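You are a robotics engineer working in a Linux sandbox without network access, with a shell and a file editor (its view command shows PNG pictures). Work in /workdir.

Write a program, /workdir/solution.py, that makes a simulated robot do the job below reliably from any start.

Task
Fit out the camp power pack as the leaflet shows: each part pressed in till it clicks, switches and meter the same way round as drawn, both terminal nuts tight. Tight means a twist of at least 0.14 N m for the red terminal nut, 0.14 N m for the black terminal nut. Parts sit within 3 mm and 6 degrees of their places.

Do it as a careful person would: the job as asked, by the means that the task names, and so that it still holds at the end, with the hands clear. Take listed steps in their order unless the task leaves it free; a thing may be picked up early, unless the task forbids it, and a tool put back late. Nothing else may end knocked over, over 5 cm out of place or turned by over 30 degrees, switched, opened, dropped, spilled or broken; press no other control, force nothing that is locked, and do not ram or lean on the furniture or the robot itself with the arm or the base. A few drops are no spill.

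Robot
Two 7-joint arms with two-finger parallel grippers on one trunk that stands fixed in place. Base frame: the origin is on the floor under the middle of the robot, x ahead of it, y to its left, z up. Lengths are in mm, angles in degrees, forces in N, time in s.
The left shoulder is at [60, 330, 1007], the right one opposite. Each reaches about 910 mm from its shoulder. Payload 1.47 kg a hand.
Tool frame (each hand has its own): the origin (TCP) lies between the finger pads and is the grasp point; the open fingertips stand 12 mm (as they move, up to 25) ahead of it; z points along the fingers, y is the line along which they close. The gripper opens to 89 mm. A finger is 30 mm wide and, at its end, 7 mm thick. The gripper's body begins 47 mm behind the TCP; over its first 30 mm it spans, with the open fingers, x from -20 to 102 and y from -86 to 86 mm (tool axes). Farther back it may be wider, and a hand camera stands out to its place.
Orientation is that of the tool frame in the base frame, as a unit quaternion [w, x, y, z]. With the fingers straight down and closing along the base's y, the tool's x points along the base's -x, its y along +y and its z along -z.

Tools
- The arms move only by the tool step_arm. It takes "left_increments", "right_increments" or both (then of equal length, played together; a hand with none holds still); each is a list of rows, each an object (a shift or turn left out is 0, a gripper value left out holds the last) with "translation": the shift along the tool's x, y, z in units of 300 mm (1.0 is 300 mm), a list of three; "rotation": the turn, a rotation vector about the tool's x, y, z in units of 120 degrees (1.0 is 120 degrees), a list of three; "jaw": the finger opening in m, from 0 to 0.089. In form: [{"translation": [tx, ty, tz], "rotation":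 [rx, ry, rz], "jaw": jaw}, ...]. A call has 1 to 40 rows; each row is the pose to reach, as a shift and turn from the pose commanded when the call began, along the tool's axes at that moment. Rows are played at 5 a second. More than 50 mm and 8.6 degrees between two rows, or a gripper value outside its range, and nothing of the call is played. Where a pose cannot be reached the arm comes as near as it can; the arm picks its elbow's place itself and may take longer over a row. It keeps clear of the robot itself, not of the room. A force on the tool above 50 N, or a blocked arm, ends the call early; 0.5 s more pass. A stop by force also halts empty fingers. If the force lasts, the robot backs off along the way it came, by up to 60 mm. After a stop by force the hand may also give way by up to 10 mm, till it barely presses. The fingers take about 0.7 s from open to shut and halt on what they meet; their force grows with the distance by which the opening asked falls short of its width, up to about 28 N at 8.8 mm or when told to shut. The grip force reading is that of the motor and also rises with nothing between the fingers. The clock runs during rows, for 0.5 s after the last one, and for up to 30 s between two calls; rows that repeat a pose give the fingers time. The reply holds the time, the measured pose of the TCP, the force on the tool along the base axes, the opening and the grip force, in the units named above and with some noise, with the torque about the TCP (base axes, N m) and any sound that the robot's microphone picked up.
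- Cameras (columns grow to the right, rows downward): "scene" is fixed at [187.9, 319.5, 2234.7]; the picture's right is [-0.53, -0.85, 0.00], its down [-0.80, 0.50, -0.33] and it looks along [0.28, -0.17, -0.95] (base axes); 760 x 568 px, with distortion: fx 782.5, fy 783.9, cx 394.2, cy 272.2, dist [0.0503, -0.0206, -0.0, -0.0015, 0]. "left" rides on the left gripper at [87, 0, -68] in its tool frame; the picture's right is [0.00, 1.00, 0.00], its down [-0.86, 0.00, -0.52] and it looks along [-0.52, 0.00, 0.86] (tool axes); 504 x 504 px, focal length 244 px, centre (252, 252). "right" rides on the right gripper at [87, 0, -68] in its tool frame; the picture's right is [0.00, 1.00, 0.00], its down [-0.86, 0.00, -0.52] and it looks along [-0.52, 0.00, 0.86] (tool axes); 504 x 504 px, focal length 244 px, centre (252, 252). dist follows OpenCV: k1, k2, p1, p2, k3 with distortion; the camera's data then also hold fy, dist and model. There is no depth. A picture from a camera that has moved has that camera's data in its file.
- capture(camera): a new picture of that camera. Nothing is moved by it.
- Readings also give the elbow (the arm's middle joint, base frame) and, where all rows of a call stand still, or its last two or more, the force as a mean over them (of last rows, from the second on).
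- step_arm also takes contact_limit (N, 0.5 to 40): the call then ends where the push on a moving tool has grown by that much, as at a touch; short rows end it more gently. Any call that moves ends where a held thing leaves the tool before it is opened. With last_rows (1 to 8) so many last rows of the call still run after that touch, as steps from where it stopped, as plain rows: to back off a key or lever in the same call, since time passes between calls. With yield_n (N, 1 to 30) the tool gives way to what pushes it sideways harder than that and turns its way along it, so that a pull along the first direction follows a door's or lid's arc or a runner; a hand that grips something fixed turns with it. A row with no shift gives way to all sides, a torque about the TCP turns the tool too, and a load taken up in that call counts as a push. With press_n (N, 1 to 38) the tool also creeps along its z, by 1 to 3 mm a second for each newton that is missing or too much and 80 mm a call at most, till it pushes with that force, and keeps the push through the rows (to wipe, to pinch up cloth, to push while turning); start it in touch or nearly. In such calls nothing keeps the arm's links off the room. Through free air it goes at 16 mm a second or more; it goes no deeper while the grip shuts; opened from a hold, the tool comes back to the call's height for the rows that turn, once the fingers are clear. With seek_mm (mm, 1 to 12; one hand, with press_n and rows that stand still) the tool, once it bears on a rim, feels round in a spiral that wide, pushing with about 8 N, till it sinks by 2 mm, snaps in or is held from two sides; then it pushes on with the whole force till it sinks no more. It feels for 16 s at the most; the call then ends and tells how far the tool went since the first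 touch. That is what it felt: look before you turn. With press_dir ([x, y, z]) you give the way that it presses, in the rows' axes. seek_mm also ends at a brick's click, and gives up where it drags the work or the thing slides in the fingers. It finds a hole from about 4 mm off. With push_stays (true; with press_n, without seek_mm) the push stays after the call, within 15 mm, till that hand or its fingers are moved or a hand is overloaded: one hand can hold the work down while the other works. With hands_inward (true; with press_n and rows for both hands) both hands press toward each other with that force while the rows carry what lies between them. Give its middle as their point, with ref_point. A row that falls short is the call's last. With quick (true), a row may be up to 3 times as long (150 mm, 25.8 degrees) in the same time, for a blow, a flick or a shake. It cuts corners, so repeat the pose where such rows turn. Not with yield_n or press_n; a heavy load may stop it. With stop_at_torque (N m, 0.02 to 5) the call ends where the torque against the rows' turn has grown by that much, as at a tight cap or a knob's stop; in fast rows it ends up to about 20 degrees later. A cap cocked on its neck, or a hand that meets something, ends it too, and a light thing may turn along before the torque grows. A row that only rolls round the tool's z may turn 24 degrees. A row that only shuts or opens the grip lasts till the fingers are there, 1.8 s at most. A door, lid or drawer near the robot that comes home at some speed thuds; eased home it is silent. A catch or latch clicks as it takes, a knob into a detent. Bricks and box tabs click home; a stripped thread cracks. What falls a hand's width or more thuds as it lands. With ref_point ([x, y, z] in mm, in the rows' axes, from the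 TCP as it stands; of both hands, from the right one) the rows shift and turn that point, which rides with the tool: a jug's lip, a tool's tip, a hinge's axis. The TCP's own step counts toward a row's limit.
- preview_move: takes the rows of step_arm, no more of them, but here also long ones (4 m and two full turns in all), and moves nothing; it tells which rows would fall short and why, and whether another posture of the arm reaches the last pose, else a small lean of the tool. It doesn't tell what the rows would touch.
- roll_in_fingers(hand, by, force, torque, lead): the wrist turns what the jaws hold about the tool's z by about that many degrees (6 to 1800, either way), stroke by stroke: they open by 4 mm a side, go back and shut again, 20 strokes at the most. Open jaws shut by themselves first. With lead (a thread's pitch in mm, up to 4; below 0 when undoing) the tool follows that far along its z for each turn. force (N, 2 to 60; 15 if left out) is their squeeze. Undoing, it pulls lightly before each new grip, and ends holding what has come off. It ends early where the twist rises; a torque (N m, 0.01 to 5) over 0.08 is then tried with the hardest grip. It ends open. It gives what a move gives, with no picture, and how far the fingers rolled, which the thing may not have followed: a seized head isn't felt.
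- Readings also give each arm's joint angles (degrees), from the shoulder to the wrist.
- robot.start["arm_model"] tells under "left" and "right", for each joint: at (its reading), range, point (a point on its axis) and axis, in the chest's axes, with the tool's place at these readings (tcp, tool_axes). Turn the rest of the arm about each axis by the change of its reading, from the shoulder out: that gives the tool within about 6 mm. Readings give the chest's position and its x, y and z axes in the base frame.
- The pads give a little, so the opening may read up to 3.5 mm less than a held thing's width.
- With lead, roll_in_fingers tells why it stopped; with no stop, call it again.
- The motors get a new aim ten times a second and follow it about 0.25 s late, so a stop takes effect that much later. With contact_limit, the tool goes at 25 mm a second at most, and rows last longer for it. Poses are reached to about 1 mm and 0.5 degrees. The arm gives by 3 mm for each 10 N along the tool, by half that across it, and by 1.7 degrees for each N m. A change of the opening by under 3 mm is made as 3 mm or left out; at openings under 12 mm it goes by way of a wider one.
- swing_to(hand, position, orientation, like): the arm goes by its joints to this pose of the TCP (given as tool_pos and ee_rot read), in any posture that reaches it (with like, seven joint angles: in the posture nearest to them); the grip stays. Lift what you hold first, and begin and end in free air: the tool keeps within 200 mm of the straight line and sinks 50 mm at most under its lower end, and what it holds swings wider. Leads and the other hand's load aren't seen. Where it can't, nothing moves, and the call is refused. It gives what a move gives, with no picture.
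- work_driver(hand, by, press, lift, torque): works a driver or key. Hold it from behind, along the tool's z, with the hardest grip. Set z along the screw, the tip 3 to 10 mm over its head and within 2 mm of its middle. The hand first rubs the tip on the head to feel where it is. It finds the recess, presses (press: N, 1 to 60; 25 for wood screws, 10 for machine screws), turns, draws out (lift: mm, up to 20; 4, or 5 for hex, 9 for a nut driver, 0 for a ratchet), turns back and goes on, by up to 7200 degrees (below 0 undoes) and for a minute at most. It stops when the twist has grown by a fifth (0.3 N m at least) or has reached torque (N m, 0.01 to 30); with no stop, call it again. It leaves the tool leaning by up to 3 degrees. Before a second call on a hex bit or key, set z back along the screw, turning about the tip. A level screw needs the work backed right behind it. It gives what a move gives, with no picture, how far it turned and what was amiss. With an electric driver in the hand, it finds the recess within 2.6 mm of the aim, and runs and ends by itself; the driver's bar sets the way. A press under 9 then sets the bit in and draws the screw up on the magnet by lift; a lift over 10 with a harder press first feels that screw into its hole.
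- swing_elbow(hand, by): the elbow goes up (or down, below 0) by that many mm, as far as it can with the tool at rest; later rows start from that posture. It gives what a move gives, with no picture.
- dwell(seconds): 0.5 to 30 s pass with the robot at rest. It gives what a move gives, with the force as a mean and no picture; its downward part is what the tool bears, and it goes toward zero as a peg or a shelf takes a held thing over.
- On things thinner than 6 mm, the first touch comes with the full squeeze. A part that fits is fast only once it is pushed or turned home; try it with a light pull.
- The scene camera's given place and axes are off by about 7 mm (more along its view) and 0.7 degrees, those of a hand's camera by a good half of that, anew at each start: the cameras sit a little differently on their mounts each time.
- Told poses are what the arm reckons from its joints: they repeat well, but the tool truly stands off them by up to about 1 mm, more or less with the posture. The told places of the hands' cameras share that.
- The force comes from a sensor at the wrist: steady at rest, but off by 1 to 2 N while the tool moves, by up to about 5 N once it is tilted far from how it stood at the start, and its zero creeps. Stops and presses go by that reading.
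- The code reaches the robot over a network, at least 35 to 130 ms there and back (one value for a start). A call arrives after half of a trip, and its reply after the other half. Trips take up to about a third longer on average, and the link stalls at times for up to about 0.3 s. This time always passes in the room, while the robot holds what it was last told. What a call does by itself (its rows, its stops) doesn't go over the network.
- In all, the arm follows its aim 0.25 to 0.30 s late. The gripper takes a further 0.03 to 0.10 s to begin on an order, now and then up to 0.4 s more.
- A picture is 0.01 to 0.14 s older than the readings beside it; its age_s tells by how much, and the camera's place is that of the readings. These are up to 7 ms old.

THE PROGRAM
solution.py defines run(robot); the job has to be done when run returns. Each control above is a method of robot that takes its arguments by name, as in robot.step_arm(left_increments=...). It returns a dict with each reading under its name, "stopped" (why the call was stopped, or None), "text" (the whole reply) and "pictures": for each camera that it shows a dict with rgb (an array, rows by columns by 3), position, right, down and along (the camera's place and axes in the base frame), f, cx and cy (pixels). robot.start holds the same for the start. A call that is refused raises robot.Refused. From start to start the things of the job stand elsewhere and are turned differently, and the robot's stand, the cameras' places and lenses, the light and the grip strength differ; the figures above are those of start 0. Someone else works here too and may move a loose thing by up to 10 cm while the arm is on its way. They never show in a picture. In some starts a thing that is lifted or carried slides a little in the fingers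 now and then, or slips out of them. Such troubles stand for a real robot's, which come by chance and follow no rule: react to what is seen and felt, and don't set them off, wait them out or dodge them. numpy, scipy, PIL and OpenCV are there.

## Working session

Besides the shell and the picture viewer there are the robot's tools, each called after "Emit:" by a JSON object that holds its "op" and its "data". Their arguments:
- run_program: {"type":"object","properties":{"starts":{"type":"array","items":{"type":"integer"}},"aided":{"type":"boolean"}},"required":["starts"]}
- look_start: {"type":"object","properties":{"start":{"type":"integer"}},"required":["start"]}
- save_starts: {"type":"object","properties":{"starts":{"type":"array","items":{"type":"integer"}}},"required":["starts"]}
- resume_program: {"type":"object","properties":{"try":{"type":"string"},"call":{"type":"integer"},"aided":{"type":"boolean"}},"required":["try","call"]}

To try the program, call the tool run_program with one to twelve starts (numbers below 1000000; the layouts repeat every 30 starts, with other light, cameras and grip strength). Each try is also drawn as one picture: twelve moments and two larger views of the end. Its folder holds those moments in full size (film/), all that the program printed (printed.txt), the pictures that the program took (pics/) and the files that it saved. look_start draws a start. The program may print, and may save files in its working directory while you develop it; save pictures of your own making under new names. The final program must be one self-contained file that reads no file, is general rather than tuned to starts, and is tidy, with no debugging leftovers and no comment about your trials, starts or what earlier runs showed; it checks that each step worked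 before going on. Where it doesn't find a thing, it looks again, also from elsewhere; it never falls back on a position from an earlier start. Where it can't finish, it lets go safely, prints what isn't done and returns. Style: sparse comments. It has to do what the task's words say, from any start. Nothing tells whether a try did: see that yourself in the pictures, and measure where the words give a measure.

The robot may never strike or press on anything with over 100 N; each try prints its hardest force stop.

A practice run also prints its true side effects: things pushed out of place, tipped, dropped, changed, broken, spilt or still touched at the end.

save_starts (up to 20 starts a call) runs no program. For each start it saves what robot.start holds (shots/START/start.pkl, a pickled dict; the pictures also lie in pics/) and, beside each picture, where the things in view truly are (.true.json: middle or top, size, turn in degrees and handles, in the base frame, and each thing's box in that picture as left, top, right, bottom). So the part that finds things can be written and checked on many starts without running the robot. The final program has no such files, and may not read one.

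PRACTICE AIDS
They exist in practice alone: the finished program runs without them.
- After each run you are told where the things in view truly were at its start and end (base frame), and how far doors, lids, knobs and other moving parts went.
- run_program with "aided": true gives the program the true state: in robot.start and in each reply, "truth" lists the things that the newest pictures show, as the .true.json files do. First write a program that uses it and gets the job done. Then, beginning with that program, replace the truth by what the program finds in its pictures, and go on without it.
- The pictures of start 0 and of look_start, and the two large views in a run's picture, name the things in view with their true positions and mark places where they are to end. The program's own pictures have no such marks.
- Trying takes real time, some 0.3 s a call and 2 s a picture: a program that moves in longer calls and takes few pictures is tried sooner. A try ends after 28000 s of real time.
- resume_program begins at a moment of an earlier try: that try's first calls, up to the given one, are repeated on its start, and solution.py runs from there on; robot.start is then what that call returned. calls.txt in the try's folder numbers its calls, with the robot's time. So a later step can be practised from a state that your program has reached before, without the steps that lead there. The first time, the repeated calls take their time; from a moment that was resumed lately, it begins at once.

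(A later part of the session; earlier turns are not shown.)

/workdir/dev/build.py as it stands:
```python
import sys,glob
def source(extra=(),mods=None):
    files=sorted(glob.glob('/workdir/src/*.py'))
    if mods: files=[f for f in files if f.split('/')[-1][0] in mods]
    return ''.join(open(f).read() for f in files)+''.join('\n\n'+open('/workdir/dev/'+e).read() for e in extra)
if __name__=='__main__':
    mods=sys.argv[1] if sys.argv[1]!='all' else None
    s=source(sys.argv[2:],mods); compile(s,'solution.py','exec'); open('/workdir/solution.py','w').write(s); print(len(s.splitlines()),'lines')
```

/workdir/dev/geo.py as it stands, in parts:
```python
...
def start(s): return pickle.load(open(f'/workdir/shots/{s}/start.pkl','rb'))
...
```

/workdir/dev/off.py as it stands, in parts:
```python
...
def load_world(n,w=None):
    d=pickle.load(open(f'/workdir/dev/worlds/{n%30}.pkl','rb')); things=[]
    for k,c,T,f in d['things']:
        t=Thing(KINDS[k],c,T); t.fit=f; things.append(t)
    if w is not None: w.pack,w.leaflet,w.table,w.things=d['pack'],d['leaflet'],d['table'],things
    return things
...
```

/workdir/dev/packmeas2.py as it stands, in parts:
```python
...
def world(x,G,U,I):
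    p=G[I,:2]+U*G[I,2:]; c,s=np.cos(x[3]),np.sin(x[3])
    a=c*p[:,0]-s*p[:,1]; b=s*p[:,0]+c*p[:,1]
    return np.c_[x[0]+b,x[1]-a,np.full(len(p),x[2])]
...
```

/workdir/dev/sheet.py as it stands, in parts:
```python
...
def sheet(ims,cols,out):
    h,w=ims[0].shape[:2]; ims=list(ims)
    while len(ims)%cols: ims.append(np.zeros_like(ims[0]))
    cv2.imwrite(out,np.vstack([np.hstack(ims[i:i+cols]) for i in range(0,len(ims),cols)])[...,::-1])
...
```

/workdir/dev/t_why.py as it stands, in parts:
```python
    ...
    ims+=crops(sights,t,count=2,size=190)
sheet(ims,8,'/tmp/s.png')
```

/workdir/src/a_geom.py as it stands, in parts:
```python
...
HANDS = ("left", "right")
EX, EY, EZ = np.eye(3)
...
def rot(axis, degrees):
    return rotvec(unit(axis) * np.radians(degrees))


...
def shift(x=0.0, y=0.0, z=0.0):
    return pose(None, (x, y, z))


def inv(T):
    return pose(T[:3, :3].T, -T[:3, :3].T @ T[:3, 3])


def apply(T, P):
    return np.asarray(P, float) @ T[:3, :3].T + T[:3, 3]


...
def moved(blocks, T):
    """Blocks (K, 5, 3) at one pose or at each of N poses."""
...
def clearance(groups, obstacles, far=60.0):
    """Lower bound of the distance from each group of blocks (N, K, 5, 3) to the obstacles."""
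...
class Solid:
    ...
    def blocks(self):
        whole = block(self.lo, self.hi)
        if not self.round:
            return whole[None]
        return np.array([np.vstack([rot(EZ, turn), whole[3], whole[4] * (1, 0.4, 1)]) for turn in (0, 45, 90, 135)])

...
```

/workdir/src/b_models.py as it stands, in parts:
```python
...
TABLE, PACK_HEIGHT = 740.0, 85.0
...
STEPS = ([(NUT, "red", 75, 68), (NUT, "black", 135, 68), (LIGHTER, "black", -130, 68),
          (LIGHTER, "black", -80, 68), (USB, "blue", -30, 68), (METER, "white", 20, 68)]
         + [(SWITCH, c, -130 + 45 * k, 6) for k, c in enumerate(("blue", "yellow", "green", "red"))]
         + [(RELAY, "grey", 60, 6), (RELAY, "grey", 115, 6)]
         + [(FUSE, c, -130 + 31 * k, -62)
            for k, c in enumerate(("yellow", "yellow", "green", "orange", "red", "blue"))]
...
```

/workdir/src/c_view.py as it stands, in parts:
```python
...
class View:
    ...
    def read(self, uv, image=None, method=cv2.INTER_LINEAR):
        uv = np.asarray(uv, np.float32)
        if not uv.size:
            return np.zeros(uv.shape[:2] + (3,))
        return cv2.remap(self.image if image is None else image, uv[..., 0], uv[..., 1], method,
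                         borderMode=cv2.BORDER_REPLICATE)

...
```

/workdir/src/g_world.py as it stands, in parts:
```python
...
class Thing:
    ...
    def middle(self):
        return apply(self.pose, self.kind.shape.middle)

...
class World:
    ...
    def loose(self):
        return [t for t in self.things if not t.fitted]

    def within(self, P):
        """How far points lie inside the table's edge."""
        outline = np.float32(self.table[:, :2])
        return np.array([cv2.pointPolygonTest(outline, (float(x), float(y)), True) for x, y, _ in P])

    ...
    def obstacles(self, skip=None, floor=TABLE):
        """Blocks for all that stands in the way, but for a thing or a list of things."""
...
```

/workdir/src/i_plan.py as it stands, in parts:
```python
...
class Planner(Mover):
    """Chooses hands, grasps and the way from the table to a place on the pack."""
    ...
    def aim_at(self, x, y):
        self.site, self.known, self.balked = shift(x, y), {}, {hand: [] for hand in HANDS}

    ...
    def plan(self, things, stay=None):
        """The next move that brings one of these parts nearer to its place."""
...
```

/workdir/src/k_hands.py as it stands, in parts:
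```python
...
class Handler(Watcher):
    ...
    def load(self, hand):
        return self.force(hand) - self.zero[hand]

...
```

View /workdir/runs/038_start92/film.png

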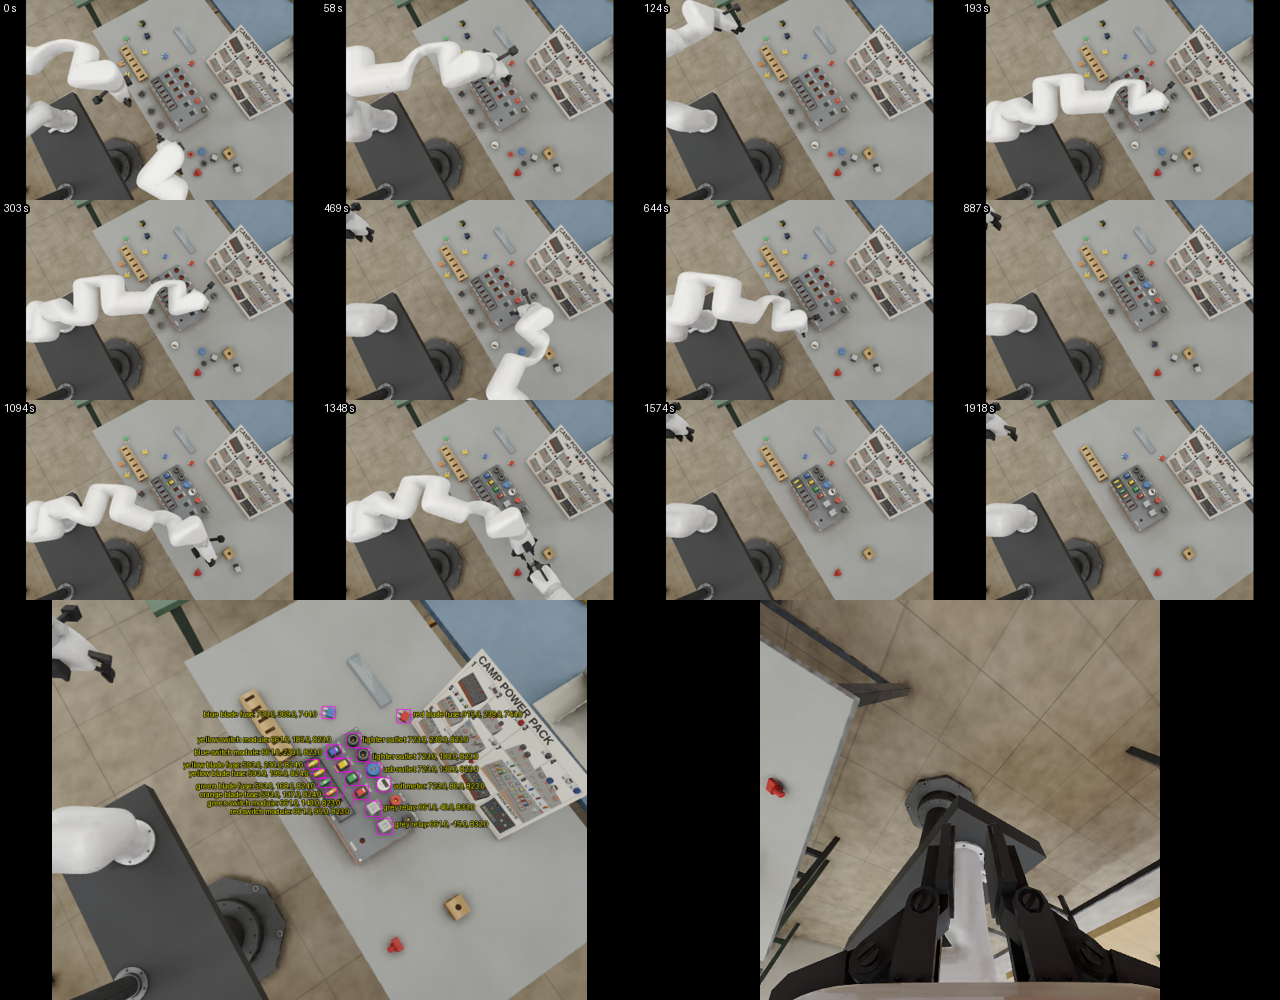

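```bash
cd /workdir && ls runs/038_start92/pics | grep png | tail -24 | tr '\n' ' '; grep -n capture runs/038_start92/calls.txt | tail -24 | tr '\n' ';'; cat dev/sheet.py; cat src/f_grasp.py; cat src/g_world.py
```

```text
725_left.png 750_right.png 760_right.png 765_right.png 769_right.png 782_right.png 784_left.png 795_left.png 812_right.png 823_right.png 825_left.png 836_left.png 862_right.png 876_right.png 878_left.png 892_left.png 911_left.png 922_left.png 924_right.png 938_right.png 962_left.png 974_left.png 976_right.png 990_right.png 878:878 1433.6 s capture;902:902 1471.2 s capture;914:914 1489.6 s capture;916:916 1490.7 s capture;929:929 1512.6 s capture;968:968 1579.1 s capture;979:979 1596.5 s capture;981:981 1597.7 s capture;994:994 1619.7 s capture;1033:1033 1684.6 s capture;1043:1043 1702.0 s capture;1045:1045 1703.2 s capture;1055:1055 1719.7 s capture;1083:1083 1777.5 s capture;1092:1092 1794.5 s capture;1097:1097 1802.6 s capture;1103:1103 1815.8 s capture;1109:1109 1829.9 s capture;1115:1115 1843.6 s capture;1121:1121 1858.3 s capture;1127:1127 1871.7 s capture;1133:1133 1885.2 s capture;1139:1139 1898.5 s capture;1145:1145 1911.8 s capture;import pickle,cv2,numpy as np,sys
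def sheet(ims,cols,out):
    h,w=ims[0].shape[:2]; ims=list(ims)
    while len(ims)%cols: ims.append(np.zeros_like(ims[0]))
    cv2.imwrite(out,np.vstack([np.hstack(ims[i:i+cols]) for i in range(0,len(ims),cols)])[...,::-1])
def up(im,k): return cv2.resize(np.ascontiguousarray(im),None,fx=k,fy=k,interpolation=cv2.INTER_CUBIC)
def load(run): return pickle.load(open(f'/workdir/runs/{run}/log.pkl','rb'))


# ---------------------------------------------------------------- grasps

class Grasp:
    """A tool pose in a part's frame and the width held; snug if the pads lie flat on the part."""

    def __init__(self, T, width, cost, snug=True):
        self.pose, self.width, self.cost, self.snug = T, width, cost, snug

    def turned(self, S):
        return Grasp(S @ self.pose, self.width, self.cost, self.snug)


def effort(area, lean):
    return 60.0 / area + (lean / 22.0) ** 2


def bite(solid, closing, approach, walls, lean):
    """Places the pads over as much of a solid as the walls (normal, least height) allow."""
    R = np.column_stack([np.cross(closing, approach), closing, approach])
    centre, half = (solid.lo + solid.hi) / 2, (solid.hi - solid.lo) / 2
    endways = abs(closing[2]) > 0.9
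    width = 2 * half[0] if solid.round and not endways else 2 * float(np.abs(closing) @ half)
    if width > 60:
        return None
    first, second = (EX, EY) if endways else (EZ, np.cross(EZ, closing))
    line = solid.round and not endways
    spans = [min(float(np.abs(axis) @ half), 16) for axis in (first, second * (not line))]
    a, b = np.meshgrid(*[(np.arange(12) - 5.5) / 6 * s for s in spans])
    face = (np.outer(a, first) + np.outer(b, second)) @ R
    inset = 3.0 * line * np.abs(second @ R)
    dx, dz = np.arange(-27, 27.1, 0.5), np.arange(-14, 27, 0.5)
    in_x = np.clip(15.5 - inset[0] - np.abs(face[:, 0] - dx[:, None]), 0, 1)
    in_z = np.clip(19.0 - inset[2] - np.abs(face[:, 2] - dz[:, None] + 18.5), 0, 1)
    area = in_x @ in_z.T / len(face) * 4 * spans[0] * (spans[1] or 8)
    pads = corners((-15, -width / 2 - 12, -37), (15, width / 2 + 12, 0)) @ R.T + centre
    for normal, least in walls:
        along = normal @ R
        area = area * ((pads @ normal).min() + along[0] * dx[:, None] + along[2] * dz >= least)
    i, j = np.unravel_index(np.argmax(area * (1 - 0.002 * np.abs(dx)[:, None] - 0.001 * np.abs(dz))), area.shape)
    if area[i, j] < 36:
        return None
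    return Grasp(pose(R, centre + R @ (dx[i], 0, dz[j] - tip(width))), width, effort(area[i, j], lean) + 1.5 * endways)


def symmetries(kind):
    count = kind.turns or 24
    return np.array([pose(rot(EZ, 360 * k / count)) for k in range(count)])


@functools.lru_cache(maxsize=None)
def head_grasps(kind):
    """Grasps from above with which a part can be pressed in; one of each symmetric set."""
    solid = kind.shape.solids[kind.head[0]]
    out = []
    for turn in np.arange(0, 360 / (kind.turns or 24), 15 if solid.round else 90):
        closing = rot(EZ, turn) @ EY
        for lean in (0, 6, -6, 12, -12, 18, -18, 24, -24):
            out.append(bite(solid, closing, rot(closing, lean) @ -EZ, [(EZ, kind.head[1])], lean))
    return [g for g in out if g is not None]


@functools.lru_cache(maxsize=None)
def table_grasps(kind, rest, by_foot):
    """Grasps of a resting part: by its foot (the cover by an end), leaving the head free, or anywhere firm."""
    up = kind.rests[rest][2, :3]
    solid = kind.shape.solids[(kind.foot if by_foot else kind.head)[0]]
    walls = [(up, (kind.shape.points @ up).min() + 1.7)] + [(-EZ, -kind.foot[1])] * (by_foot and kind is not COVER)
    if kind is COVER and by_foot:
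        ways = [(box(28, 42, (0, 24), "paint", (x, 0)), closing) for x in (-81, 81) for closing in (EY, EZ)]
    elif not solid.round:
        ways = [(solid, EX), (solid, EY)]
    elif abs(up[2]) > 0.9:
        ways = [(solid, rot(EZ, turn) @ EX) for turn in range(0, 180, 15)]
    else:
        ways = [(solid, unit(np.cross(up, EZ)))]
    if not by_foot:
        low, high = kind.shape.lo[2], kind.shape.hi[2]
        ways.append((box(*(solid.hi - solid.lo)[:2] * 0.7, (low, high), "paint"), EZ))
    out = []
    for (part, closing), sign in itertools.product(ways, (1, -1)):
        if abs(closing @ up) < 0.4:
            down = unit(closing * (closing @ up) - up)
            for lean in (0, 10, -10, 20, -20, 30, -30, 38, -38, 46, -46):
                out.append(bite(part, sign * closing, rot(closing, lean) @ down, walls, lean))
    return [g for g in out if g is not None]


@functools.lru_cache(maxsize=None)
def loose_grasps(kind, rest):
    """Grasps of a resting part from any side, in which it may turn as the fingers shut."""
    P = apply(kind.rests[rest], kind.shape.points)
    top, long = P[:, 2].max(), kind is COVER
    pad = np.array([(x, 0, z) for x in np.arange(-14, 15, 2.0) for z in np.arange(-36, 0, 2.0)])
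    out = []
    for side, lean, roll in itertools.product((0, 180) if long else range(0, 360, 12),
                                              (0, 7, -7, 13, -13, 19, -19, 26, -26, 35), (0, 10, -10, 17, -17)):
        R = rot(EZ, side) @ rot(EX, roll) @ tool_axes(0, lean)
        along, across = rot(EZ, side)[:, :2].T
        width = float(np.ptp(P @ R[:, 1]))
        face, drop = pad @ R.T, width / 2 * abs(R[2, 1])
        for depth in {min(top - 1.7, 19.0), min(top - 1.7, 9.0 + 2 * drop)}:
            rise = top - depth + drop + 15 * abs(R[2, 0])
            covered = face[face[:, 2] + rise + drop < top]
            if len(covered) < 20 or width > 60:
                continue
            centre = across * (np.ptp(P @ across) / 2 + (P @ across).min()) - covered.mean(0) * (1, 1, 0) + rise * EZ
            for offset in (0, 25, -25, 45, -45) if long else (0, 6, -6):
                T = inv(kind.rests[rest]) @ pose(R, centre + offset * along) @ shift(z=-tip(width))
                askew = 2.0 + abs(roll) / 7 + abs(offset) / (25 if long else 8)
                out.append(Grasp(T, width, effort(2.0 * len(covered), lean) + askew, snug=False))
    return sorted(out, key=lambda g: g.cost)


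# ---------------------------------------------------------------- what stands where

class Trouble(Exception):
    """A step did not work out."""


class Blocked(Trouble):
    """An arm cannot get where it is to go."""


class Lost(Trouble):
    """A part cannot be found."""


class Thing:
    """A loose thing, or a part that has been fitted."""

    def __init__(self, kind, colour, T):
        self.kind, self.colour, self.pose = kind, colour, T
        self.fitted, self.fit, self.share = False, 0.0, 0.0

    def __str__(self):
        return f"{self.colour} {self.kind.name}"

    @property
    def middle(self):
        return apply(self.pose, self.kind.shape.middle)

    @property
    def rest(self):
        return int(np.argmax([rest[2, :3] @ self.pose[2, :3] for rest in self.kind.rests]))

    @property
    def upright(self):
        return self.kind.rests[self.rest][2, 2] > 0.9

    def blocks(self):
        return moved(self.kind.shape.blocks, self.pose)

    def bodies(self):
        return [apply(self.pose, s.points) for s in self.kind.shape.solids if not s.flat]


class Hold:
    """A thing in a hand: its pose in the tool frame, the opening that holds it, and how it would rest."""

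    def __init__(self, thing, T, width, rest):
        self.thing, self.pose, self.width, self.rest = thing, T, width, rest

    def blocks(self):
        return moved(self.thing.kind.shape.blocks, self.pose)


class World:
    """The table, the pack, the leaflet and the things round them, as last seen."""

    def __init__(self, shoulders):
        self.pack = self.leaflet = self.table = None
        self.things = []
        self.columns = np.array([block((x - 62, y - 62, TABLE), (x + 62, y + 62, z + 50)) for x, y, z in shoulders])

    def loose(self):
        return [t for t in self.things if not t.fitted]

    def within(self, P):
        """How far points lie inside the table's edge."""
        outline = np.float32(self.table[:, :2])
        return np.array([cv2.pointPolygonTest(outline, (float(x), float(y)), True) for x, y, _ in P])

    def on_pack(self, spot):
        x, y, z = apply(inv(self.pack), spot)
        return abs(x) < 165 and abs(y) < 105 and z > -10

    def in_doubt(self, thing):
        """True for a thing on the pack whose pose the pictures do not quite bear out."""
        return self.on_pack(thing.middle) and thing.fit < 0.55

    def face(self):
        """The corners of the pack's face, convex bodies that hide it, and its holes."""
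        holes = [s for s in PACK.solids[1:] if s.flat and s.colour in ("hole", "black")]
        return (apply(self.pack, corners((-160, -100, 0), (160, 100, 0))),
                [apply(self.pack, s.points) for s in PACK.solids[1:] if s not in holes] + self.fitted_bodies(),
                [apply(self.pack, s.points) for s in holes])

    def fitted_bodies(self):
        return [body for t in self.things if t.fitted for body in t.bodies()]

    def fixtures(self):
        """Convex bodies that hide the table."""
        sheet = apply(self.leaflet, corners((-218, -4, -3), (218, 300, 0)))
        under = apply(self.leaflet, corners((-218, 0, 0), (218, 430, 0))) * (1, 1, 0) + TABLE * EZ
        case = apply(self.pack, corners((-162, -102, -PACK_HEIGHT), (162, 102, 0)))
        return [np.vstack([sheet, under]), case, *block_corners(moved(PACK.blocks[1:], self.pack)), *self.fitted_bodies()]

    def obstacles(self, skip=None, floor=TABLE):
        """Blocks for all that stands in the way, but for a thing or a list of things."""
        skip = skip if isinstance(skip, list) else [skip]
        if self.pack is None:
            return np.concatenate([[block((-500, -2000, 0), (2000, 2000, 1005))], self.columns])
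        out = [[block((-500, -2000, 0), (2000, 2000, floor))], self.columns, moved(PACK.blocks, self.pack)]
        if self.leaflet is None:
            out.append(moved(block((-420, 180, -85), (420, 700, 180))[None], self.pack))
        else:
            out.append(moved(block((-222, -4, -12), (222, 305, 4))[None], self.leaflet))
        return np.concatenate(out + [t.blocks() for t in self.things if t not in skip])
```

```bash
cd /workdir/dev && export OMP_NUM_THREADS=1 && python - <<'EOF'
from sheet import *
import glob,json
fs=sorted(glob.glob('/workdir/runs/038_start92/pics/*.png'),key=lambda f:int(f.split('/')[-1].split('_')[0]))
print([f.split('/')[-1] for f in fs[-16:]])
ims=[]
for f in fs[-12:-6]:
    im=cv2.imread(f)[...,::-1].copy(); cv2.putText(im,f.split('/')[-1],(5,20),0,.7,(255,255,0),2); ims.append(im)
    print(open(f[:-4]+'.json').read()[:400].replace('\n',''))
sheet(ims,3,'/tmp/s.png')
EOF
cat /workdir/src/j_watch.py
```

```text
['1056_right.png', '1096_left.png', '1106_left.png', '1108_right.png', '1118_right.png', '1147_left.png', '1156_left.png', '1161_left.png', '1167_left.png', '1173_left.png', '1180_left.png', '1186_left.png', '1192_left.png', '1198_left.png', '1204_left.png', '1210_left.png']
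{"position": [660.6, 136.6, 977.2], "right": [-0.0041, -1.0, 0.0018], "down": [-0.945, 0.0044, 0.3272], "along": [-0.3272, -0.0003, -0.945], "f": 244.3, "cx": 252.0, "cy": 252.0, "age_s": 0.134}
{"position": [869.1, 262.4, 935.1], "right": [0.4594, -0.8882, 0.0027], "down": [-0.8713, -0.45, 0.1954], "along": [-0.1724, -0.0921, -0.9808], "f": 244.3, "cx": 252.0, "cy": 252.0, "age_s": 0.14}
{"position": [868.0, 261.7, 935.4], "right": [0.4663, -0.8846, 0.0031], "down": [-0.8682, -0.457, 0.1933], "along": [-0.1696, -0.0928, -0.9812], "f": 244.3, "cx": 252.0, "cy": 252.0, "age_s": 0.132}
{"position": [913.6, 239.9, 929.7], "right": [-0.1109, -0.9939, 0.0063], "down": [-0.9938, 0.1109, 0.0068], "along": [-0.0075, -0.0055, -1.0], "f": 244.3, "cx": 252.0, "cy": 252.0, "age_s": 0.131}
{"position": [913.2, 240.1, 931.1], "right": [-0.1048, -0.9945, 0.0031], "down": [-0.9945, 0.1048, -0.0045], "along": [0.0041, -0.0036, -1.0], "f": 244.3, "cx": 252.0, "cy": 252.0, "age_s": 0.121}
{"position": [914.6, 240.0, 929.8], "right": [-0.1096, -0.9939, 0.0038], "down": [-0.9939, 0.1096, -0.0014], "along": [0.0009, -0.004, -1.0], "f": 244.3, "cx": 252.0, "cy": 252.0, "age_s": 0.125}


# ---------------------------------------------------------------- keeping watch

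TABLE_SPOTS = ((70, 150, 350), (60, -190, 300), (280, -130, 300), (300, 110, 300), (510, 90, 300), (520, -130, 300))
SIDES = np.array([0, 25, -25, 50, -50, 90, -90, 180])


class Watcher(Planner):
    """Keeps what is known of the scene up to date."""

    def survey(self):
        world = self.world
        views = [self.view(hand, self.robot.start) for hand in HANDS]
        for hand in HANDS:
            self.park(hand)
        for _ in range(3):
            self.spot_pack(views)
            close, wide = [], []
            for hand in HANDS[::-1]:
                self.park(other(hand))
                close += self.look_round_pack(hand)
                wide += self.look_over_table(hand)
            world.pack = calibrate(close, world.pack, (10, 7, 5, 3, 2, 1.5))
            if support([Outline(v, PACK, world.pack) for v in close]) > 0.4:
                break
            views = close
        else:
            raise Trouble("the pack does not look as expected")
        for view in wide:
            view.update()
        learn_grey(close + wide, world.pack)
        world.table, world.leaflet, _ = find_table(close + wide, world.pack)
        self.take_stock(close + wide)

    def spot_pack(self, views):
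        """Finds the pack in these pictures, or else in new ones from above."""
        for y in (120, -120, 260, -260, None):
            pack, score = find_pack(views) if views else (None, 0.0)
            if score > 0.55:
                self.world.pack = calibrate(views, pack, (6, 4, 3))
                return
            if y is not None:
                hand = HANDS[y < 0]
                self.park(other(hand))
                views = [v for v in [self.look(hand, np.array([540, y, TABLE]), 440, SIDES)] if v]
        raise Trouble("the pack is not to be seen")

    def look_round_pack(self, hand):
        pack, side = self.world.pack, -np.sign(self.arms[hand].shoulder[1])
        out = heading(pack[:3, 3] - self.arms[hand].shoulder)
        views = [self.look(hand, apply(pack, (side * x, y, 0)), distance, sides, tilts) for x, y, distance, sides, tilts in (
            (40, 60, 400, (heading(pack[:3, 1]), out), (31, 40)),
            (40, 0, 230, (out + 90, out + 60, out + 40), (31, 20, 10)),
            (40, 30, 250, (out + 150, out + 180), (0, -10, -20)),
            (60, -20, 170, (out - 90, out - 60, out - 40), (31, 20, 10)))]
        return [v for v in views if v]

    def look_over_table(self, hand, turn=0):
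        pack, side = self.world.pack, -np.sign(self.arms[hand].shoulder[1])
        views = [self.look(hand, apply(pack, (side * x, y, -PACK_HEIGHT)), distance,
                           heading(pack[:3, 1]) + turn + SIDES, (31, 42, 18, 5)) for x, y, distance in TABLE_SPOTS]
        return [v for v in views if v]

    def take_stock(self, views):
        world = self.world
        world.things = [t for t in world.things if t.fitted or world.on_pack(t.middle)]
        sights = [Sight(view, world) for view in views]
        world.things += self.newcomers(sights, apply(world.pack, (0, 100, 0)), 660, by_kind(self.missing()))

    def newcomers(self, sights, centre, radius, wanted):
        """The things round a spot that are not accounted for; small parts still missing get a keener look."""
        found = discover(sights, centre, radius, wanted)
        missing, doubtful = [(kind, colour) for kind, colour in self.missing() if kind.radius < 30], []
        for thing in found:
            if (thing.kind, thing.colour) in missing and thing.fit > 0.5:
                missing.remove((thing.kind, thing.colour))
            elif thing.kind.radius < 30 and thing.fit < 0.62:
                doubtful.append(thing)
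        for sight, thing in itertools.product(sights, doubtful):
            del sight.taken[thing]
        for thing in discover(sights, centre, radius, by_kind(missing), keen=True) if missing else ():
            rivals = [t for t in doubtful if np.linalg.norm(t.middle - thing.middle) < 20]
            if (thing.kind, thing.colour) in missing and all(thing.fit > t.fit for t in rivals):
                missing.remove((thing.kind, thing.colour))
                found = [t for t in found if t not in rivals] + [thing]
        return sorted(found, key=lambda t: -t.fit)

    def missing(self):
        """What the kit has and is not accounted for."""
        out = list(STOCK)
        for thing in self.world.things + [hold.thing for hold in self.held.values() if hold]:
            if (thing.kind, thing.colour) in out:
                out.remove((thing.kind, thing.colour))
        return out

    def loads(self):
        return [apply(self.tool(hand) @ hold.pose, hold.thing.kind.shape.points) for hand, hold in self.held.items() if hold]

    def review(self, views, centre, radius=130.0, target=None):
        """Brings the things round a spot up to date; returns those that the views bear out."""
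        world, seen, on_pack = self.world, [], self.world.on_pack(centre)
        sights = [Sight(view, world, on_pack) for view in views]
        for sight, thing in itertools.product(sights, world.loose()):
            sight.take(thing)
        for sight in sights:
            sight.hidden |= sight.view.mask(self.loads(), 4)
        for thing in sorted(world.loose(), key=lambda t: t is target):
            if np.linalg.norm((thing.middle - centre)[:2]) < radius + thing.kind.radius / 2 and world.on_pack(thing.middle) == on_pack:
                seen += [thing] if self.confirm(sights, thing, thing is target) else []
        wanted = {**by_kind([(t.kind, t.colour) for t in world.loose() if not on_pack]), **by_kind(self.missing())}
        for thing in self.newcomers(sights, centre, radius, wanted):
            twins = [t for t in world.loose() if (t.kind, t.colour) == (thing.kind, thing.colour) and t not in seen
                     and np.linalg.norm(t.middle - thing.middle) < 125]
            if (thing.kind, thing.colour) not in self.missing():
                if not twins or thing.fit < 0.45:
                    continue
                world.things.remove(twins[0])
            world.things.append(thing)
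            seen.append(thing)
        return seen

    def confirm(self, sights, thing, closely):
        """Corrects a thing's pose, or forgets the thing if its place is bare; True if it was seen."""
        chosen = best_sights(sights, thing.middle, thing.kind.radius, thing)
        gain, area, unseen = explained(chosen, thing, thing)
        if area <= (0.6 if closely else 1.5) * unseen:
            return False
        best = Thing(thing.kind, thing.colour, thing.pose)
        value = worth(chosen, best, thing)
        if not value or best.fit < (0.7 if closely else 0.45):
            keen = closely and best.fit < 0.45 and thing.kind.radius < 30
            rival, more = identify(sights, thing.middle, {thing.kind: [thing.colour]}, thing, keen)
            if more > 1.15 * value:
                best, value = rival, more
        if value:
            if thing.kind is COVER and best.pose[:3, 2] @ thing.pose[:3, 2] < -0.5:
                best.pose = best.pose @ OVERTURNED
            thing.pose, thing.fit = best.pose, best.fit
            if closely and thing.kind is FUSE:
                thing.colour = max(by_kind(STOCK)[FUSE], key=lambda colour: explained(
                    chosen, Thing(FUSE, colour, thing.pose), thing)[0] + 0.2 * area * (colour == thing.colour))
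        elif gain < -0.1 * area:
            self.forget(thing)
        for sight in sights:
            del sight.taken[thing]
            if thing in self.world.things:
                sight.take(thing)
        return value > 0

    def forget(self, thing):
        if thing in self.world.things:
            self.world.things.remove(thing)
            self.hints.append(thing.middle)

    def onlooker(self, spot):
        """The hand to look at a spot with; the other makes way."""
        hand = min(HANDS, key=lambda h: np.linalg.norm(spot - self.arms[h].shoulder) + 1000 * bool(self.held[h]))
        self.park(other(hand))
        return hand

    def look_at(self, spot, distance, radius, target=None):
        """Looks down on a spot from two or three sides and reviews what lies there."""
        hand, on_pack = self.onlooker(spot), self.world.on_pack(spot)
        spot = np.array([*spot[:2], self.world.pack[2, 3] if on_pack else TABLE])
        out = heading(spot - self.arms[hand].shoulder)
        ways = ((0, (31, 42, 18)), (75, (10, 25)), (-75, (10, 25)))[:2 + on_pack]
        views = [self.look(hand, spot, distance, out + turn + SIDES, tilts) for turn, tilts in ways]
        return self.review([v for v in views if v], spot, radius, target) if any(views) else []

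    def search(self, kind, colour):
        """Looks for a part that is not accounted for: where things have gone from, on the pack and over the table."""
        def wanted():
            return (kind, colour) in self.missing()

        del self.hints[:-3]
        while self.hints and wanted():
            self.look_at(self.hints.pop(), 300, 240)
        for turn in (0, 70):
            if wanted():
                views = []
                for hand in HANDS:
                    self.park(other(hand))
                    views += self.look_over_table(hand, turn)
                self.take_stock(views)
            for x in (-80, 80):
                if wanted():
                    self.look_at(apply(self.world.pack, (x, 0, 0)), 230 - turn / 2, 140)

    def candidates(self, kind, colour):
        """The loose parts of a kind and colour, those on the pack first; if none is known, they are looked for."""
        for again in (False, True):
            if again:
                self.search(kind, colour)
            found = [t for t in self.world.loose() if t.kind is kind and t.colour == colour]
            if found:
                return [t for t in found if self.world.on_pack(t.middle)] or found
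        raise Lost(f"the {colour} {kind.name} is not to be seen")

    def sight_pack(self, view, guess):
        """The pack's pose as a close view shows it."""
        world = self.world
        hidden = view.hidden | view.mask([apply(guess @ inv(world.pack), b) for b in world.fitted_bodies()] + self.loads(), 3)

        def outlines(T):
            return [Outline(view, PACK, T, hidden=hidden)]

        pack = refine(outlines, PACK, guess, (1, 1, 0.7, 0.02, 0.02, 0.2), (5, 3, 2, 1.5))
        return pack, support(outlines(pack))

    def screens(self):
        return np.concatenate([self.blocks(hand)[:13] for hand in HANDS] + [moved(PACK.blocks[:1], self.world.pack)])

    def has_slid(self, hand, view):
        """Looks whether the held part has slid along the pads, and if so notes where to."""
        hold, tool, screens = self.held[hand], self.tool(hand), self.screens()
        if hold.thing.kind is COVER:
            return False
        pivot, turns = shift(z=tip(hold.width) - 5), np.arange(-21, 22, 3)
        moves = np.array([(x, 0, z) for x in np.arange(-4.5, 4.6, 0.75) for z in np.arange(-0.75, 10, 0.75)])
        poses = [pivot @ pose(rot(EY, turn)) @ inv(pivot) @ hold.pose for turn in turns]
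        scores = np.array([ShadedOutline(view, hold.thing.kind.shape, tool @ T, hold.thing.colour, screens=screens).scores(
            tool @ T, moves @ tool[:3, :3].T, tool[:3, 1]) for T in poses])
        in_place = scores[np.abs(turns) <= 3][:, np.abs(moves).max(1) < 1].max()
        scores -= 0.2 * ((turns[:, None] / 20) ** 2 + (moves[:, 0] / 5) ** 2 + ((moves[:, 2] - 2) / 9) ** 2)
        turn, move = np.unravel_index(np.argmax(scores), scores.shape)
        if scores[turn, move] < in_place + 0.2:
            return False
        hold.pose = shift(*moves[move]) @ poses[turn]
        return True

    def locate(self, hand, view, ground="table", sigma=(0.8, 0.2, 0.4, 0.2, 0.5, 0.3)):
        """Makes small corrections to where a part sits in the fingers."""
        hold, tool, screens = self.held[hand], self.tool(hand), self.screens()
        thing, shape = hold.thing, hold.thing.kind.shape
        hold.pose = inv(tool) @ refine(lambda T: [Outline(view, shape, T, thing.colour, ground=ground, screens=screens)],
                                       shape, tool @ hold.pose, sigma, (5, 3.5, 2, 1.5), tool[:3, :3])

    def read_marks(self, hand, view):
        """Corrects how far a round part is turned in the fingers, by the marks on its top; False if none are seen."""
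        hold, shape = self.held[hand], self.held[hand].thing.kind.shape
        P = square((0, 0, shape.hi[2]), 60, 0.25)
        inside = ramp(np.linalg.norm(P[..., :2], axis=2), 15.5, 13.5)
        marks = np.any([np.all((P > s.lo)[..., :2] & (P < s.hi)[..., :2], axis=2) for s in shape.solids if s.flat], 0)
        pattern = inside * (marks - np.average(marks, weights=inside))

        def top(turn):
            return view.read(view.project(apply(self.tool(hand) @ hold.pose @ pose(rot(EZ, turn)), P))).mean(2)

        def contrast(turn):
            return -(top(turn) * pattern).sum() / (pattern ** 2).sum()

        def sharpness(turn):
            return sum(((slope * inside).sum(1 - axis) ** 2).sum() for axis, slope in enumerate(np.gradient(top(turn))))

        rough = max(np.arange(-180, 180, 5) / hold.thing.kind.turns, key=contrast)
        if contrast(rough) < 0.05:
            return False
        hold.pose = hold.pose @ pose(rot(EZ, max(rough + np.arange(-10, 10.1, 0.5), key=sharpness)))
        return True
```

View /tmp/s.png

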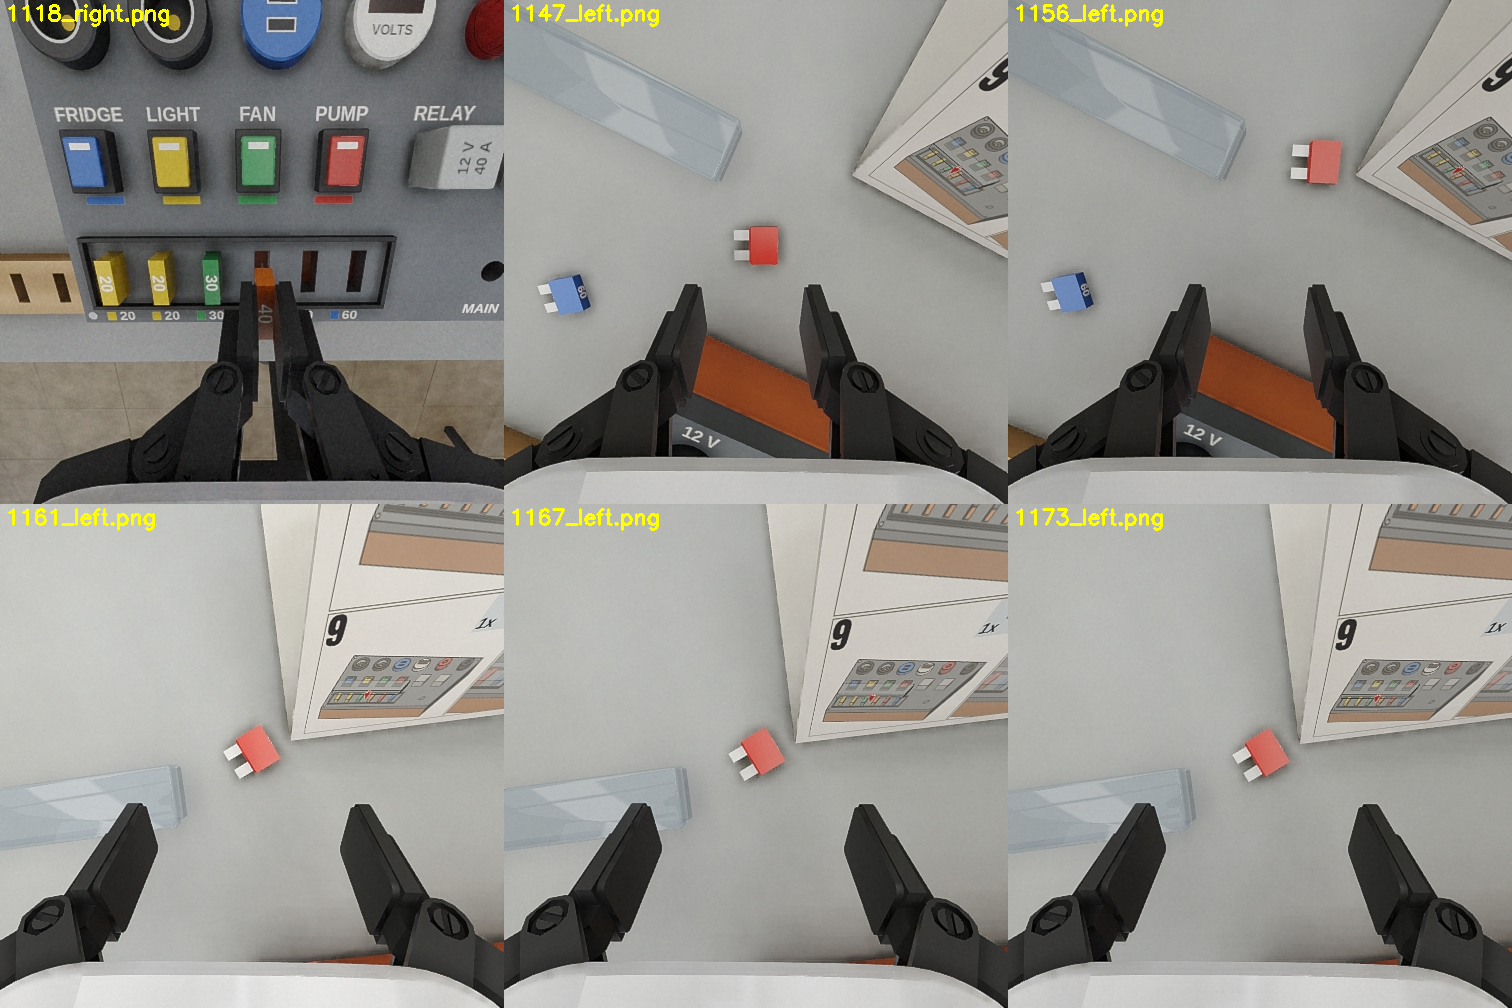

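```bash
cd /workdir/dev && cat allplans.sh; cat t_plan.py; cat t_margin.py | head -40; cat ../src/b_models.py
```

```text
cd /workdir/dev; export OMP_NUM_THREADS=1 OPENBLAS_NUM_THREADS=1; python t_plan.py 0 1 2 3 4 5 6 7 8 9 10 11 12 13 > /tmp/p1.txt 2>&1 & 
python t_plan.py 14 15 16 17 18 19 20 21 22 23 24 26 27 28 29 > /tmp/p2.txt 2>&1; wait; cat /tmp/p1.txt /tmp/p2.txt
from off import *
def world_for(n,m):
    load_world(n,m.world)
if __name__=='__main__':
  for n in map(int,sys.argv[1:]):
    class R: start=start(n)
    m=Planner(R); world_for(n,m); w=m.world; t0=time.time(); out=[]
    for i,(kind,col,x,y) in enumerate(STEPS):
        m.aim_at(x,y); c=[t for t in w.loose() if t.kind is kind and t.colour==col]; txt=''
        for k in range(4):
            p=m.plan(c)
            if isinstance(p,Slide):
                txt+=f'{p.hand[0]}{p.cost:.0f}-{p.means}{(inv(w.pack)[:3,:3]@p.move)[:2].round()}'; 
                if p.means=='stick':
                    m.stick_hand=p.hand; s=m.plan([t for t in w.things if t.kind is COVER]); m.stick_hand=None; txt+=f'(cover {s.hand} {s.cost:.0f} {getattr(s,"target",0) is not None} tilt {angle((p.start@inv(STICK.pose))[:3,0],EZ):.0f} wide {abs(p.start[:3,1]@unit(p.move))<.5})'
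                p.thing.pose=shift(*p.move)@p.thing.pose; p.target=1; continue
            if p.target is None: break
            txt+=f'{p.hand[0]}{p.cost:.0f}'+('' if p.grasp.snug else '~')+('>' if p.thing in c else f'[{p.thing}]'); p.thing.pose=p.target
        if not np.isfinite(p.cost) or p.target is not None: txt+='FAIL(%s)'%(apply(inv(w.pack),c[0].middle)[:2].round()); t=c[0]
        else: t=p.thing; txt+=f'{p.hand[0]}{p.cost:.0f}' if txt or p.cost>6.5 else ''
        if txt: out.append(f'{i}{kind.name[:2]}:'+txt)
        t.pose=w.pack@shift(x,y,-kind.sink); t.fitted=True
    print(n,f'{time.time()-t0:.0f}s',' '.join(out),flush=True)
from off import *
for n in map(int,sys.argv[2:]):
    run=f'{sys.argv[1]}_start{n}'; b,vs=prepared(run); w=b.world
    sights=[Sight(v,w) for v in vs]; things=discover(sights,apply(w.pack,(0,100,0)),660)
    for t in things:
        if t.kind.radius>30: continue
        ch=best_sights(sights,t.middle,30,t); res=[]
        for kind,cols in KIT.items():
            if kind.radius>30: continue
            s,x=match(ch,kind,list(cols),t.middle,t); settle(ch,x,t); g,a=explained(ch,x,t)
            sup=np.mean([Outline(c.view,kind.shape,x.pose,x.colour,c.covered(t)).support() for c in ch])
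            res.append((g,a,sup,str(x)))
        res.sort(reverse=True)
        if res[1][0]>.72*res[0][0]: print(n,' | '.join(f'{r[3]} {r[0]:.0f} {r[0]/r[1]:.2f} s{r[2]:.2f}' for r in res[:3]),flush=True)


# ---------------------------------------------------------------- the kit

TABLE, PACK_HEIGHT = 740.0, 85.0

# Colours as multiples of the table's; "paint" stands for the colour of the single part.
COLOURS = {name: np.array(rgb) for name, rgb in dict(
    table=(1, 1, 1), face=(0.85, 0.85, 0.9), black=(0.33, 0.33, 0.35), white=(1.4, 1.4, 1.4),
    grey=(1.1, 1.1, 1.1), red=(1.25, 0.42, 0.38), green=(0.38, 0.87, 0.47), blue=(0.52, 0.73, 1.1),
    yellow=(1.4, 1.25, 0.4), orange=(1.4, 0.85, 0.4), wood=(1.15, 0.97, 0.7), hole=(0.42, 0.28, 0.24),
    glass=(0.55, 0.52, 0.52), brass=(1.3, 1.1, 0.35), clear=(0.95, 1.0, 1.05), case=(0.8, 0.38, 0.22),
    paper=(1.3, 1.28, 1.28)).items()}


class Kind:
    """A kind of thing, its z axis as when fitted.

    `downs`: rough directions that may point down at rest. `turns`: how many ways round look
    alike (0: any). `foot` and `head`: the solid to grip at either end, and the height that
    the pads must stay under or over. `sink`: depth of its lower end under the pack's face.
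    """

    def __init__(self, name, solids, downs, turns, foot=None, head=None, sink=0.0):
        self.name, self.shape, self.turns = name, Shape(solids), turns
        self.foot, self.head, self.sink = foot, head, sink
        facets = ConvexHull(self.shape.points).equations
        self.rests = []
        for down in downs:
            facet = facets[np.argmax(facets[:, :3] @ unit(down))]
            R = Rotation.align_vectors([-EZ], [facet[:3]])[0].as_matrix()
            middle = R @ self.shape.middle
            self.rests.append(pose(R, (-middle[0], -middle[1], -facet[3])))
        self.usual = sum(abs(rest[2, 0]) > 0.9 for rest in self.rests[:2]) if abs(self.rests[0][2, 0]) > 0.9 else 1
        self.radius = float(np.linalg.norm(self.shape.points - self.shape.middle, axis=1).max())
        self.ways = [(k, yaw) for k, rest in enumerate(self.rests)
                     for yaw in np.arange(0, 360 / (turns or 360) if abs(rest[2, 2]) > 0.99 else 360,
                                          15 if self.radius < 50 else 5)]


def outlet(name, turns, marks):
    solids = [disc(28, (0, 17), "paint", chamfer=(1.2, 0)), disc(36, (17, 29), "paint", chamfer=(0, 1))]
    return Kind(name, solids + marks, [-EZ, (1, 0, -0.25), EZ], turns, (0, 15.0), (1, 19.0), 16.5)


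NUT = Kind("nut", [disc(28, (0, 18), "paint"), disc(10.5, 18, "hole")],
           [-EZ, EX], 0, (0, 15.0), (0, 4.0), -5.0)
LIGHTER = outlet("lighter outlet", 0, [disc(23.2, 29, "white"), disc(20.7, 29.05, "black")])
USB = outlet("USB outlet", 2, [box(11.6, 4, 29, "black", (0, y)) for y in (-5, 5)])
METER = outlet("volt meter", 1, [box(24, 11, 29, "glass", (0, 4.8))])
SWITCH = Kind("switch", [box(18, 26, (0, 17), "black", chamfer=(1.2, 0)), box(24, 32, (17, 26), "black"),
                         box(17, 24, (26, 29.5), "paint"), box(10, 3.5, 29.5, "white", (0, 7.5))],
              [(1, 0, -0.19), (-1, 0, -0.19), -EZ, (0, 1, -0.19), (0, -1, -0.19), EZ],
              1, (0, 15.0), (1, 18.7), 16.0)
RELAY = Kind("relay", [box(22, 22, (0, 12), "black", chamfer=(1.2, 0)), box(28, 28, (12, 37), "paint")],
             [EX, -EZ, EZ], 4, (1, 22.0), (1, 26.0), 11.6)
FUSE = Kind("fuse", [box(9, 29, (12, 34), "paint", chamfer=(1.3, 0))]
            + [box(0.9, 8, (0, 12), "white", (0, y)) for y in (-8, 8)],
            [EX, EY, EZ, -EZ], 2, (0, 21.5), (0, 25.0), 18.0)
COVER = Kind("cover", [box(190, 42, (0, 24), "paint")], [-EZ, EY, EZ], 2, (0, 6.0), (0, 10.0))
KEY = Kind("key", [disc(14, (0, 17), "paint", chamfer=(1.2, 0)), disc(24, (17, 21), "paint"),
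                   box(33.5, 7.6, (21, 41), "paint", chamfer=(0.8, 0.8))],
           [(0, 1, 0.4), EX, EZ, -EZ], 2, (0, 15.0), (2, 25.0), 17.0)
RACK = Kind("rack", [box(240, 56, (0, 22), "paint")]
            + [box(11, 31, 22, "hole", (x, 0)) for x in range(-100, 101, 40)], [-EZ], 2)
BLOCK = Kind("block", [box(50, 50, (0, 24), "paint"), disc(16, 24, "hole")], [-EZ], 4)

# Which side of the clear cover is the open one does not show; that is found by touch.
COVER.ways = [(rest, yaw) for rest, yaw in COVER.ways if rest < 2 and yaw < 180]
OVERTURNED = pose(rot(EX, 180), (0, 0, 24))

# The leaflet's steps in order: kind, colour, and place on the pack's face.
STEPS = ([(NUT, "red", 75, 68), (NUT, "black", 135, 68), (LIGHTER, "black", -130, 68),
          (LIGHTER, "black", -80, 68), (USB, "blue", -30, 68), (METER, "white", 20, 68)]
         + [(SWITCH, c, -130 + 45 * k, 6) for k, c in enumerate(("blue", "yellow", "green", "red"))]
         + [(RELAY, "grey", 60, 6), (RELAY, "grey", 115, 6)]
         + [(FUSE, c, -130 + 31 * k, -62)
            for k, c in enumerate(("yellow", "yellow", "green", "orange", "red", "blue"))]
         + [(COVER, "clear", -52.5, -62), (KEY, "red", 115, -62)])


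def pack_shape():
    """The empty pack; its origin is the middle of its face, x runs along the rows."""
    solids = [box(320, 200, (-PACK_HEIGHT, 0), "face")]
    solids += [disc(6, 0, "white", (x, y)) for x in (-154.4, 154.4) for y in (-94.2, 94.2)]
    solids += [box(195, 3, (0, 5), "black", (-52.5, -62 + y)) for y in (-23.6, 23.6)]
    solids += [box(3, 44.2, (0, 5), "black", (-52.5 + x, -62)) for x in (-96, 96)]
    for kind, colour, x, y in STEPS:
        if kind is NUT:
            solids += [disc(28, (0, 5), colour, (x, y)), disc(8, (5, 17), "brass", (x, y), (0, 1))]
        elif kind is SWITCH:
            solids += [box(18.7, 26.7, 0, "hole", (x, y)), box(22, 5, 0, colour, (x, y - 21))]
        elif kind is RELAY:
            solids += [box(22.7, 22.7, 0, "black", (x, y))]
        elif kind is FUSE:
            solids += [box(9.65, 29.6, 0, "hole", (x, y)), box(6, 7, 0, colour, (x - 11, y - 32.7))]
        elif kind is not COVER:
            solids += [disc(14.7 if kind is KEY else 28.7, 0, "hole", (x, y))]
    return Shape(solids, 2.5)


PACK = pack_shape()

# The leaflet on its stand; the origin is the middle of its lower edge.
LEAFLET = Shape([box(420, 297, (-3, 0), "paper", (0, 148.5))], 6.0)
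LEAFLET_SLOPE = 60.0
```

```bash
cd /workdir/dev && export OMP_NUM_THREADS=1 OPENBLAS_NUM_THREADS=1 && cat > t_moved.py <<'EOF'
from off import *
import copy
def solve_out(m,kind,col,verbose=False):
    w=m.world; c=[t for t in w.loose() if t.kind is kind and t.colour==col]; txt=''
    for k in range(5):
        p=m.plan(c)
        if isinstance(p,Slide):
            txt+=f'{p.hand[0]}{p.cost:.0f}-{p.means}{"" if p.thing in c else str(p.thing)}{p.move[:2].round()}'
            p.thing.pose=shift(*p.move)@p.thing.pose; p.target=1; continue
        if p.target is None: break
        txt+=f'{p.hand[0]}{p.cost:.0f}'+('' if p.grasp.snug else '~')+('>' if p.thing in c else f'[{p.thing}]'); p.thing.pose=p.target
    ok=np.isfinite(p.cost) and p.target is None
    return ok,txt+(f'{p.hand[0]}{p.cost:.0f}' if ok else 'FAIL'),p
def staged(n,i):
    """world n just before step i; returns planner and the thing"""
    class R: start=start(n)
    m=Planner(R); load_world(n,m.world); w=m.world
    for j,(kind,col,x,y) in enumerate(STEPS[:i+1]):
        c=sorted([t for t in w.loose() if t.kind is kind and t.colour==col],key=lambda t:t.middle[0]); t=c[0]
        if j<i: t.pose=w.pack@shift(x,y,-kind.sink); t.fitted=True
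    m.aim_at(x,y); return m,t
def cases():
    rng=np.random.default_rng(1); out=[]; total=0
    for n in range(30):
        if n==25: continue
        for i in range(20):
            m,t=staged(n,i); w=m.world; T=t.pose
            for k in range(6):
                a=rng.uniform(0,360); d=rng.uniform(40,100); X=shift(*(rot(EZ,a)@EX*d))@T@np.eye(4)
                t.pose=X
                if w.within([t.middle])[0]<25 or clearance(t.blocks()[None],w.obstacles(t,TABLE-100))[0]<8: continue
                total+=1
                reach=min(np.linalg.norm((t.middle-m.arms[h].shoulder)[:2]) for h in HANDS); rel=apply(inv(w.pack),t.middle)
                near=clearance(t.blocks()[None],w.obstacles(t,TABLE-100),100.)[0]
                if reach>770 or near<45 or (rel[1]>100 and abs(rel[0])<260): out.append((n,i,X,reach,near))
    return out,total
if __name__=='__main__':
    import os
    if sys.argv[1]=='make':
        out,total=cases(); pickle.dump((out,total),open('/tmp/moved.pkl','wb')); print(len(out),total)
    else:
        out,total=pickle.load(open('/tmp/moved.pkl','rb'))
        idx=range(int(sys.argv[2]),len(out),int(sys.argv[3])) if sys.argv[1]=='all' else map(int,sys.argv[2:])
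        for k in idx:
            n,i,X,reach,near=out[k]; m,t=staged(n,i); t.pose=X; t0=time.time(); rel=apply(inv(m.world.pack),t.middle)[:2].round(); at=t.middle[:2].round()
            ok,txt,p=solve_out(m,t.kind,t.colour)
            print(k,n,i,t,f'reach {reach:.0f} near {near:.0f}',at,rel,txt,f'{time.time()-t0:.0f}s',flush=True)
EOF
time PYTHONPATH=.:$PYTHONPATH python t_moved.py make; cd ..; grep -h -i "did not close" runs/03[0-48]_start*/printed.txt | wc -l; ls -d runs/03[0-48]_start* | wc -l
```

```text
1054 1938
24
58
real	0m3.389s
user	0m2.565s
sys	0m0.303s
```

```bash
cd /workdir/dev && export OMP_NUM_THREADS=1 OPENBLAS_NUM_THREADS=1 PYTHONPATH=.:$PYTHONPATH && (timeout 560 python t_moved.py all 0 4 > /tmp/m0.txt 2>&1 & timeout 560 python t_moved.py all 2 4 > /tmp/m2.txt 2>&1; wait); cat /tmp/m0.txt /tmp/m2.txt | wc -l; grep -h FAIL /tmp/m0.txt /tmp/m2.txt | sort -n; echo; grep -h "drag\|push\|stick" /tmp/m0.txt /tmp/m2.txt | grep -v FAIL | wc -l; tail -1 /tmp/m0.txt
```

```text
527
104 2 18 clear cover reach 922 near 98 [978. 415.] [-314.  323.] FAIL 0s

11
1052 29 17 blue fuse reach 400 near 11 [434. 471.] [-472. -119.] l8>l3 2s
```

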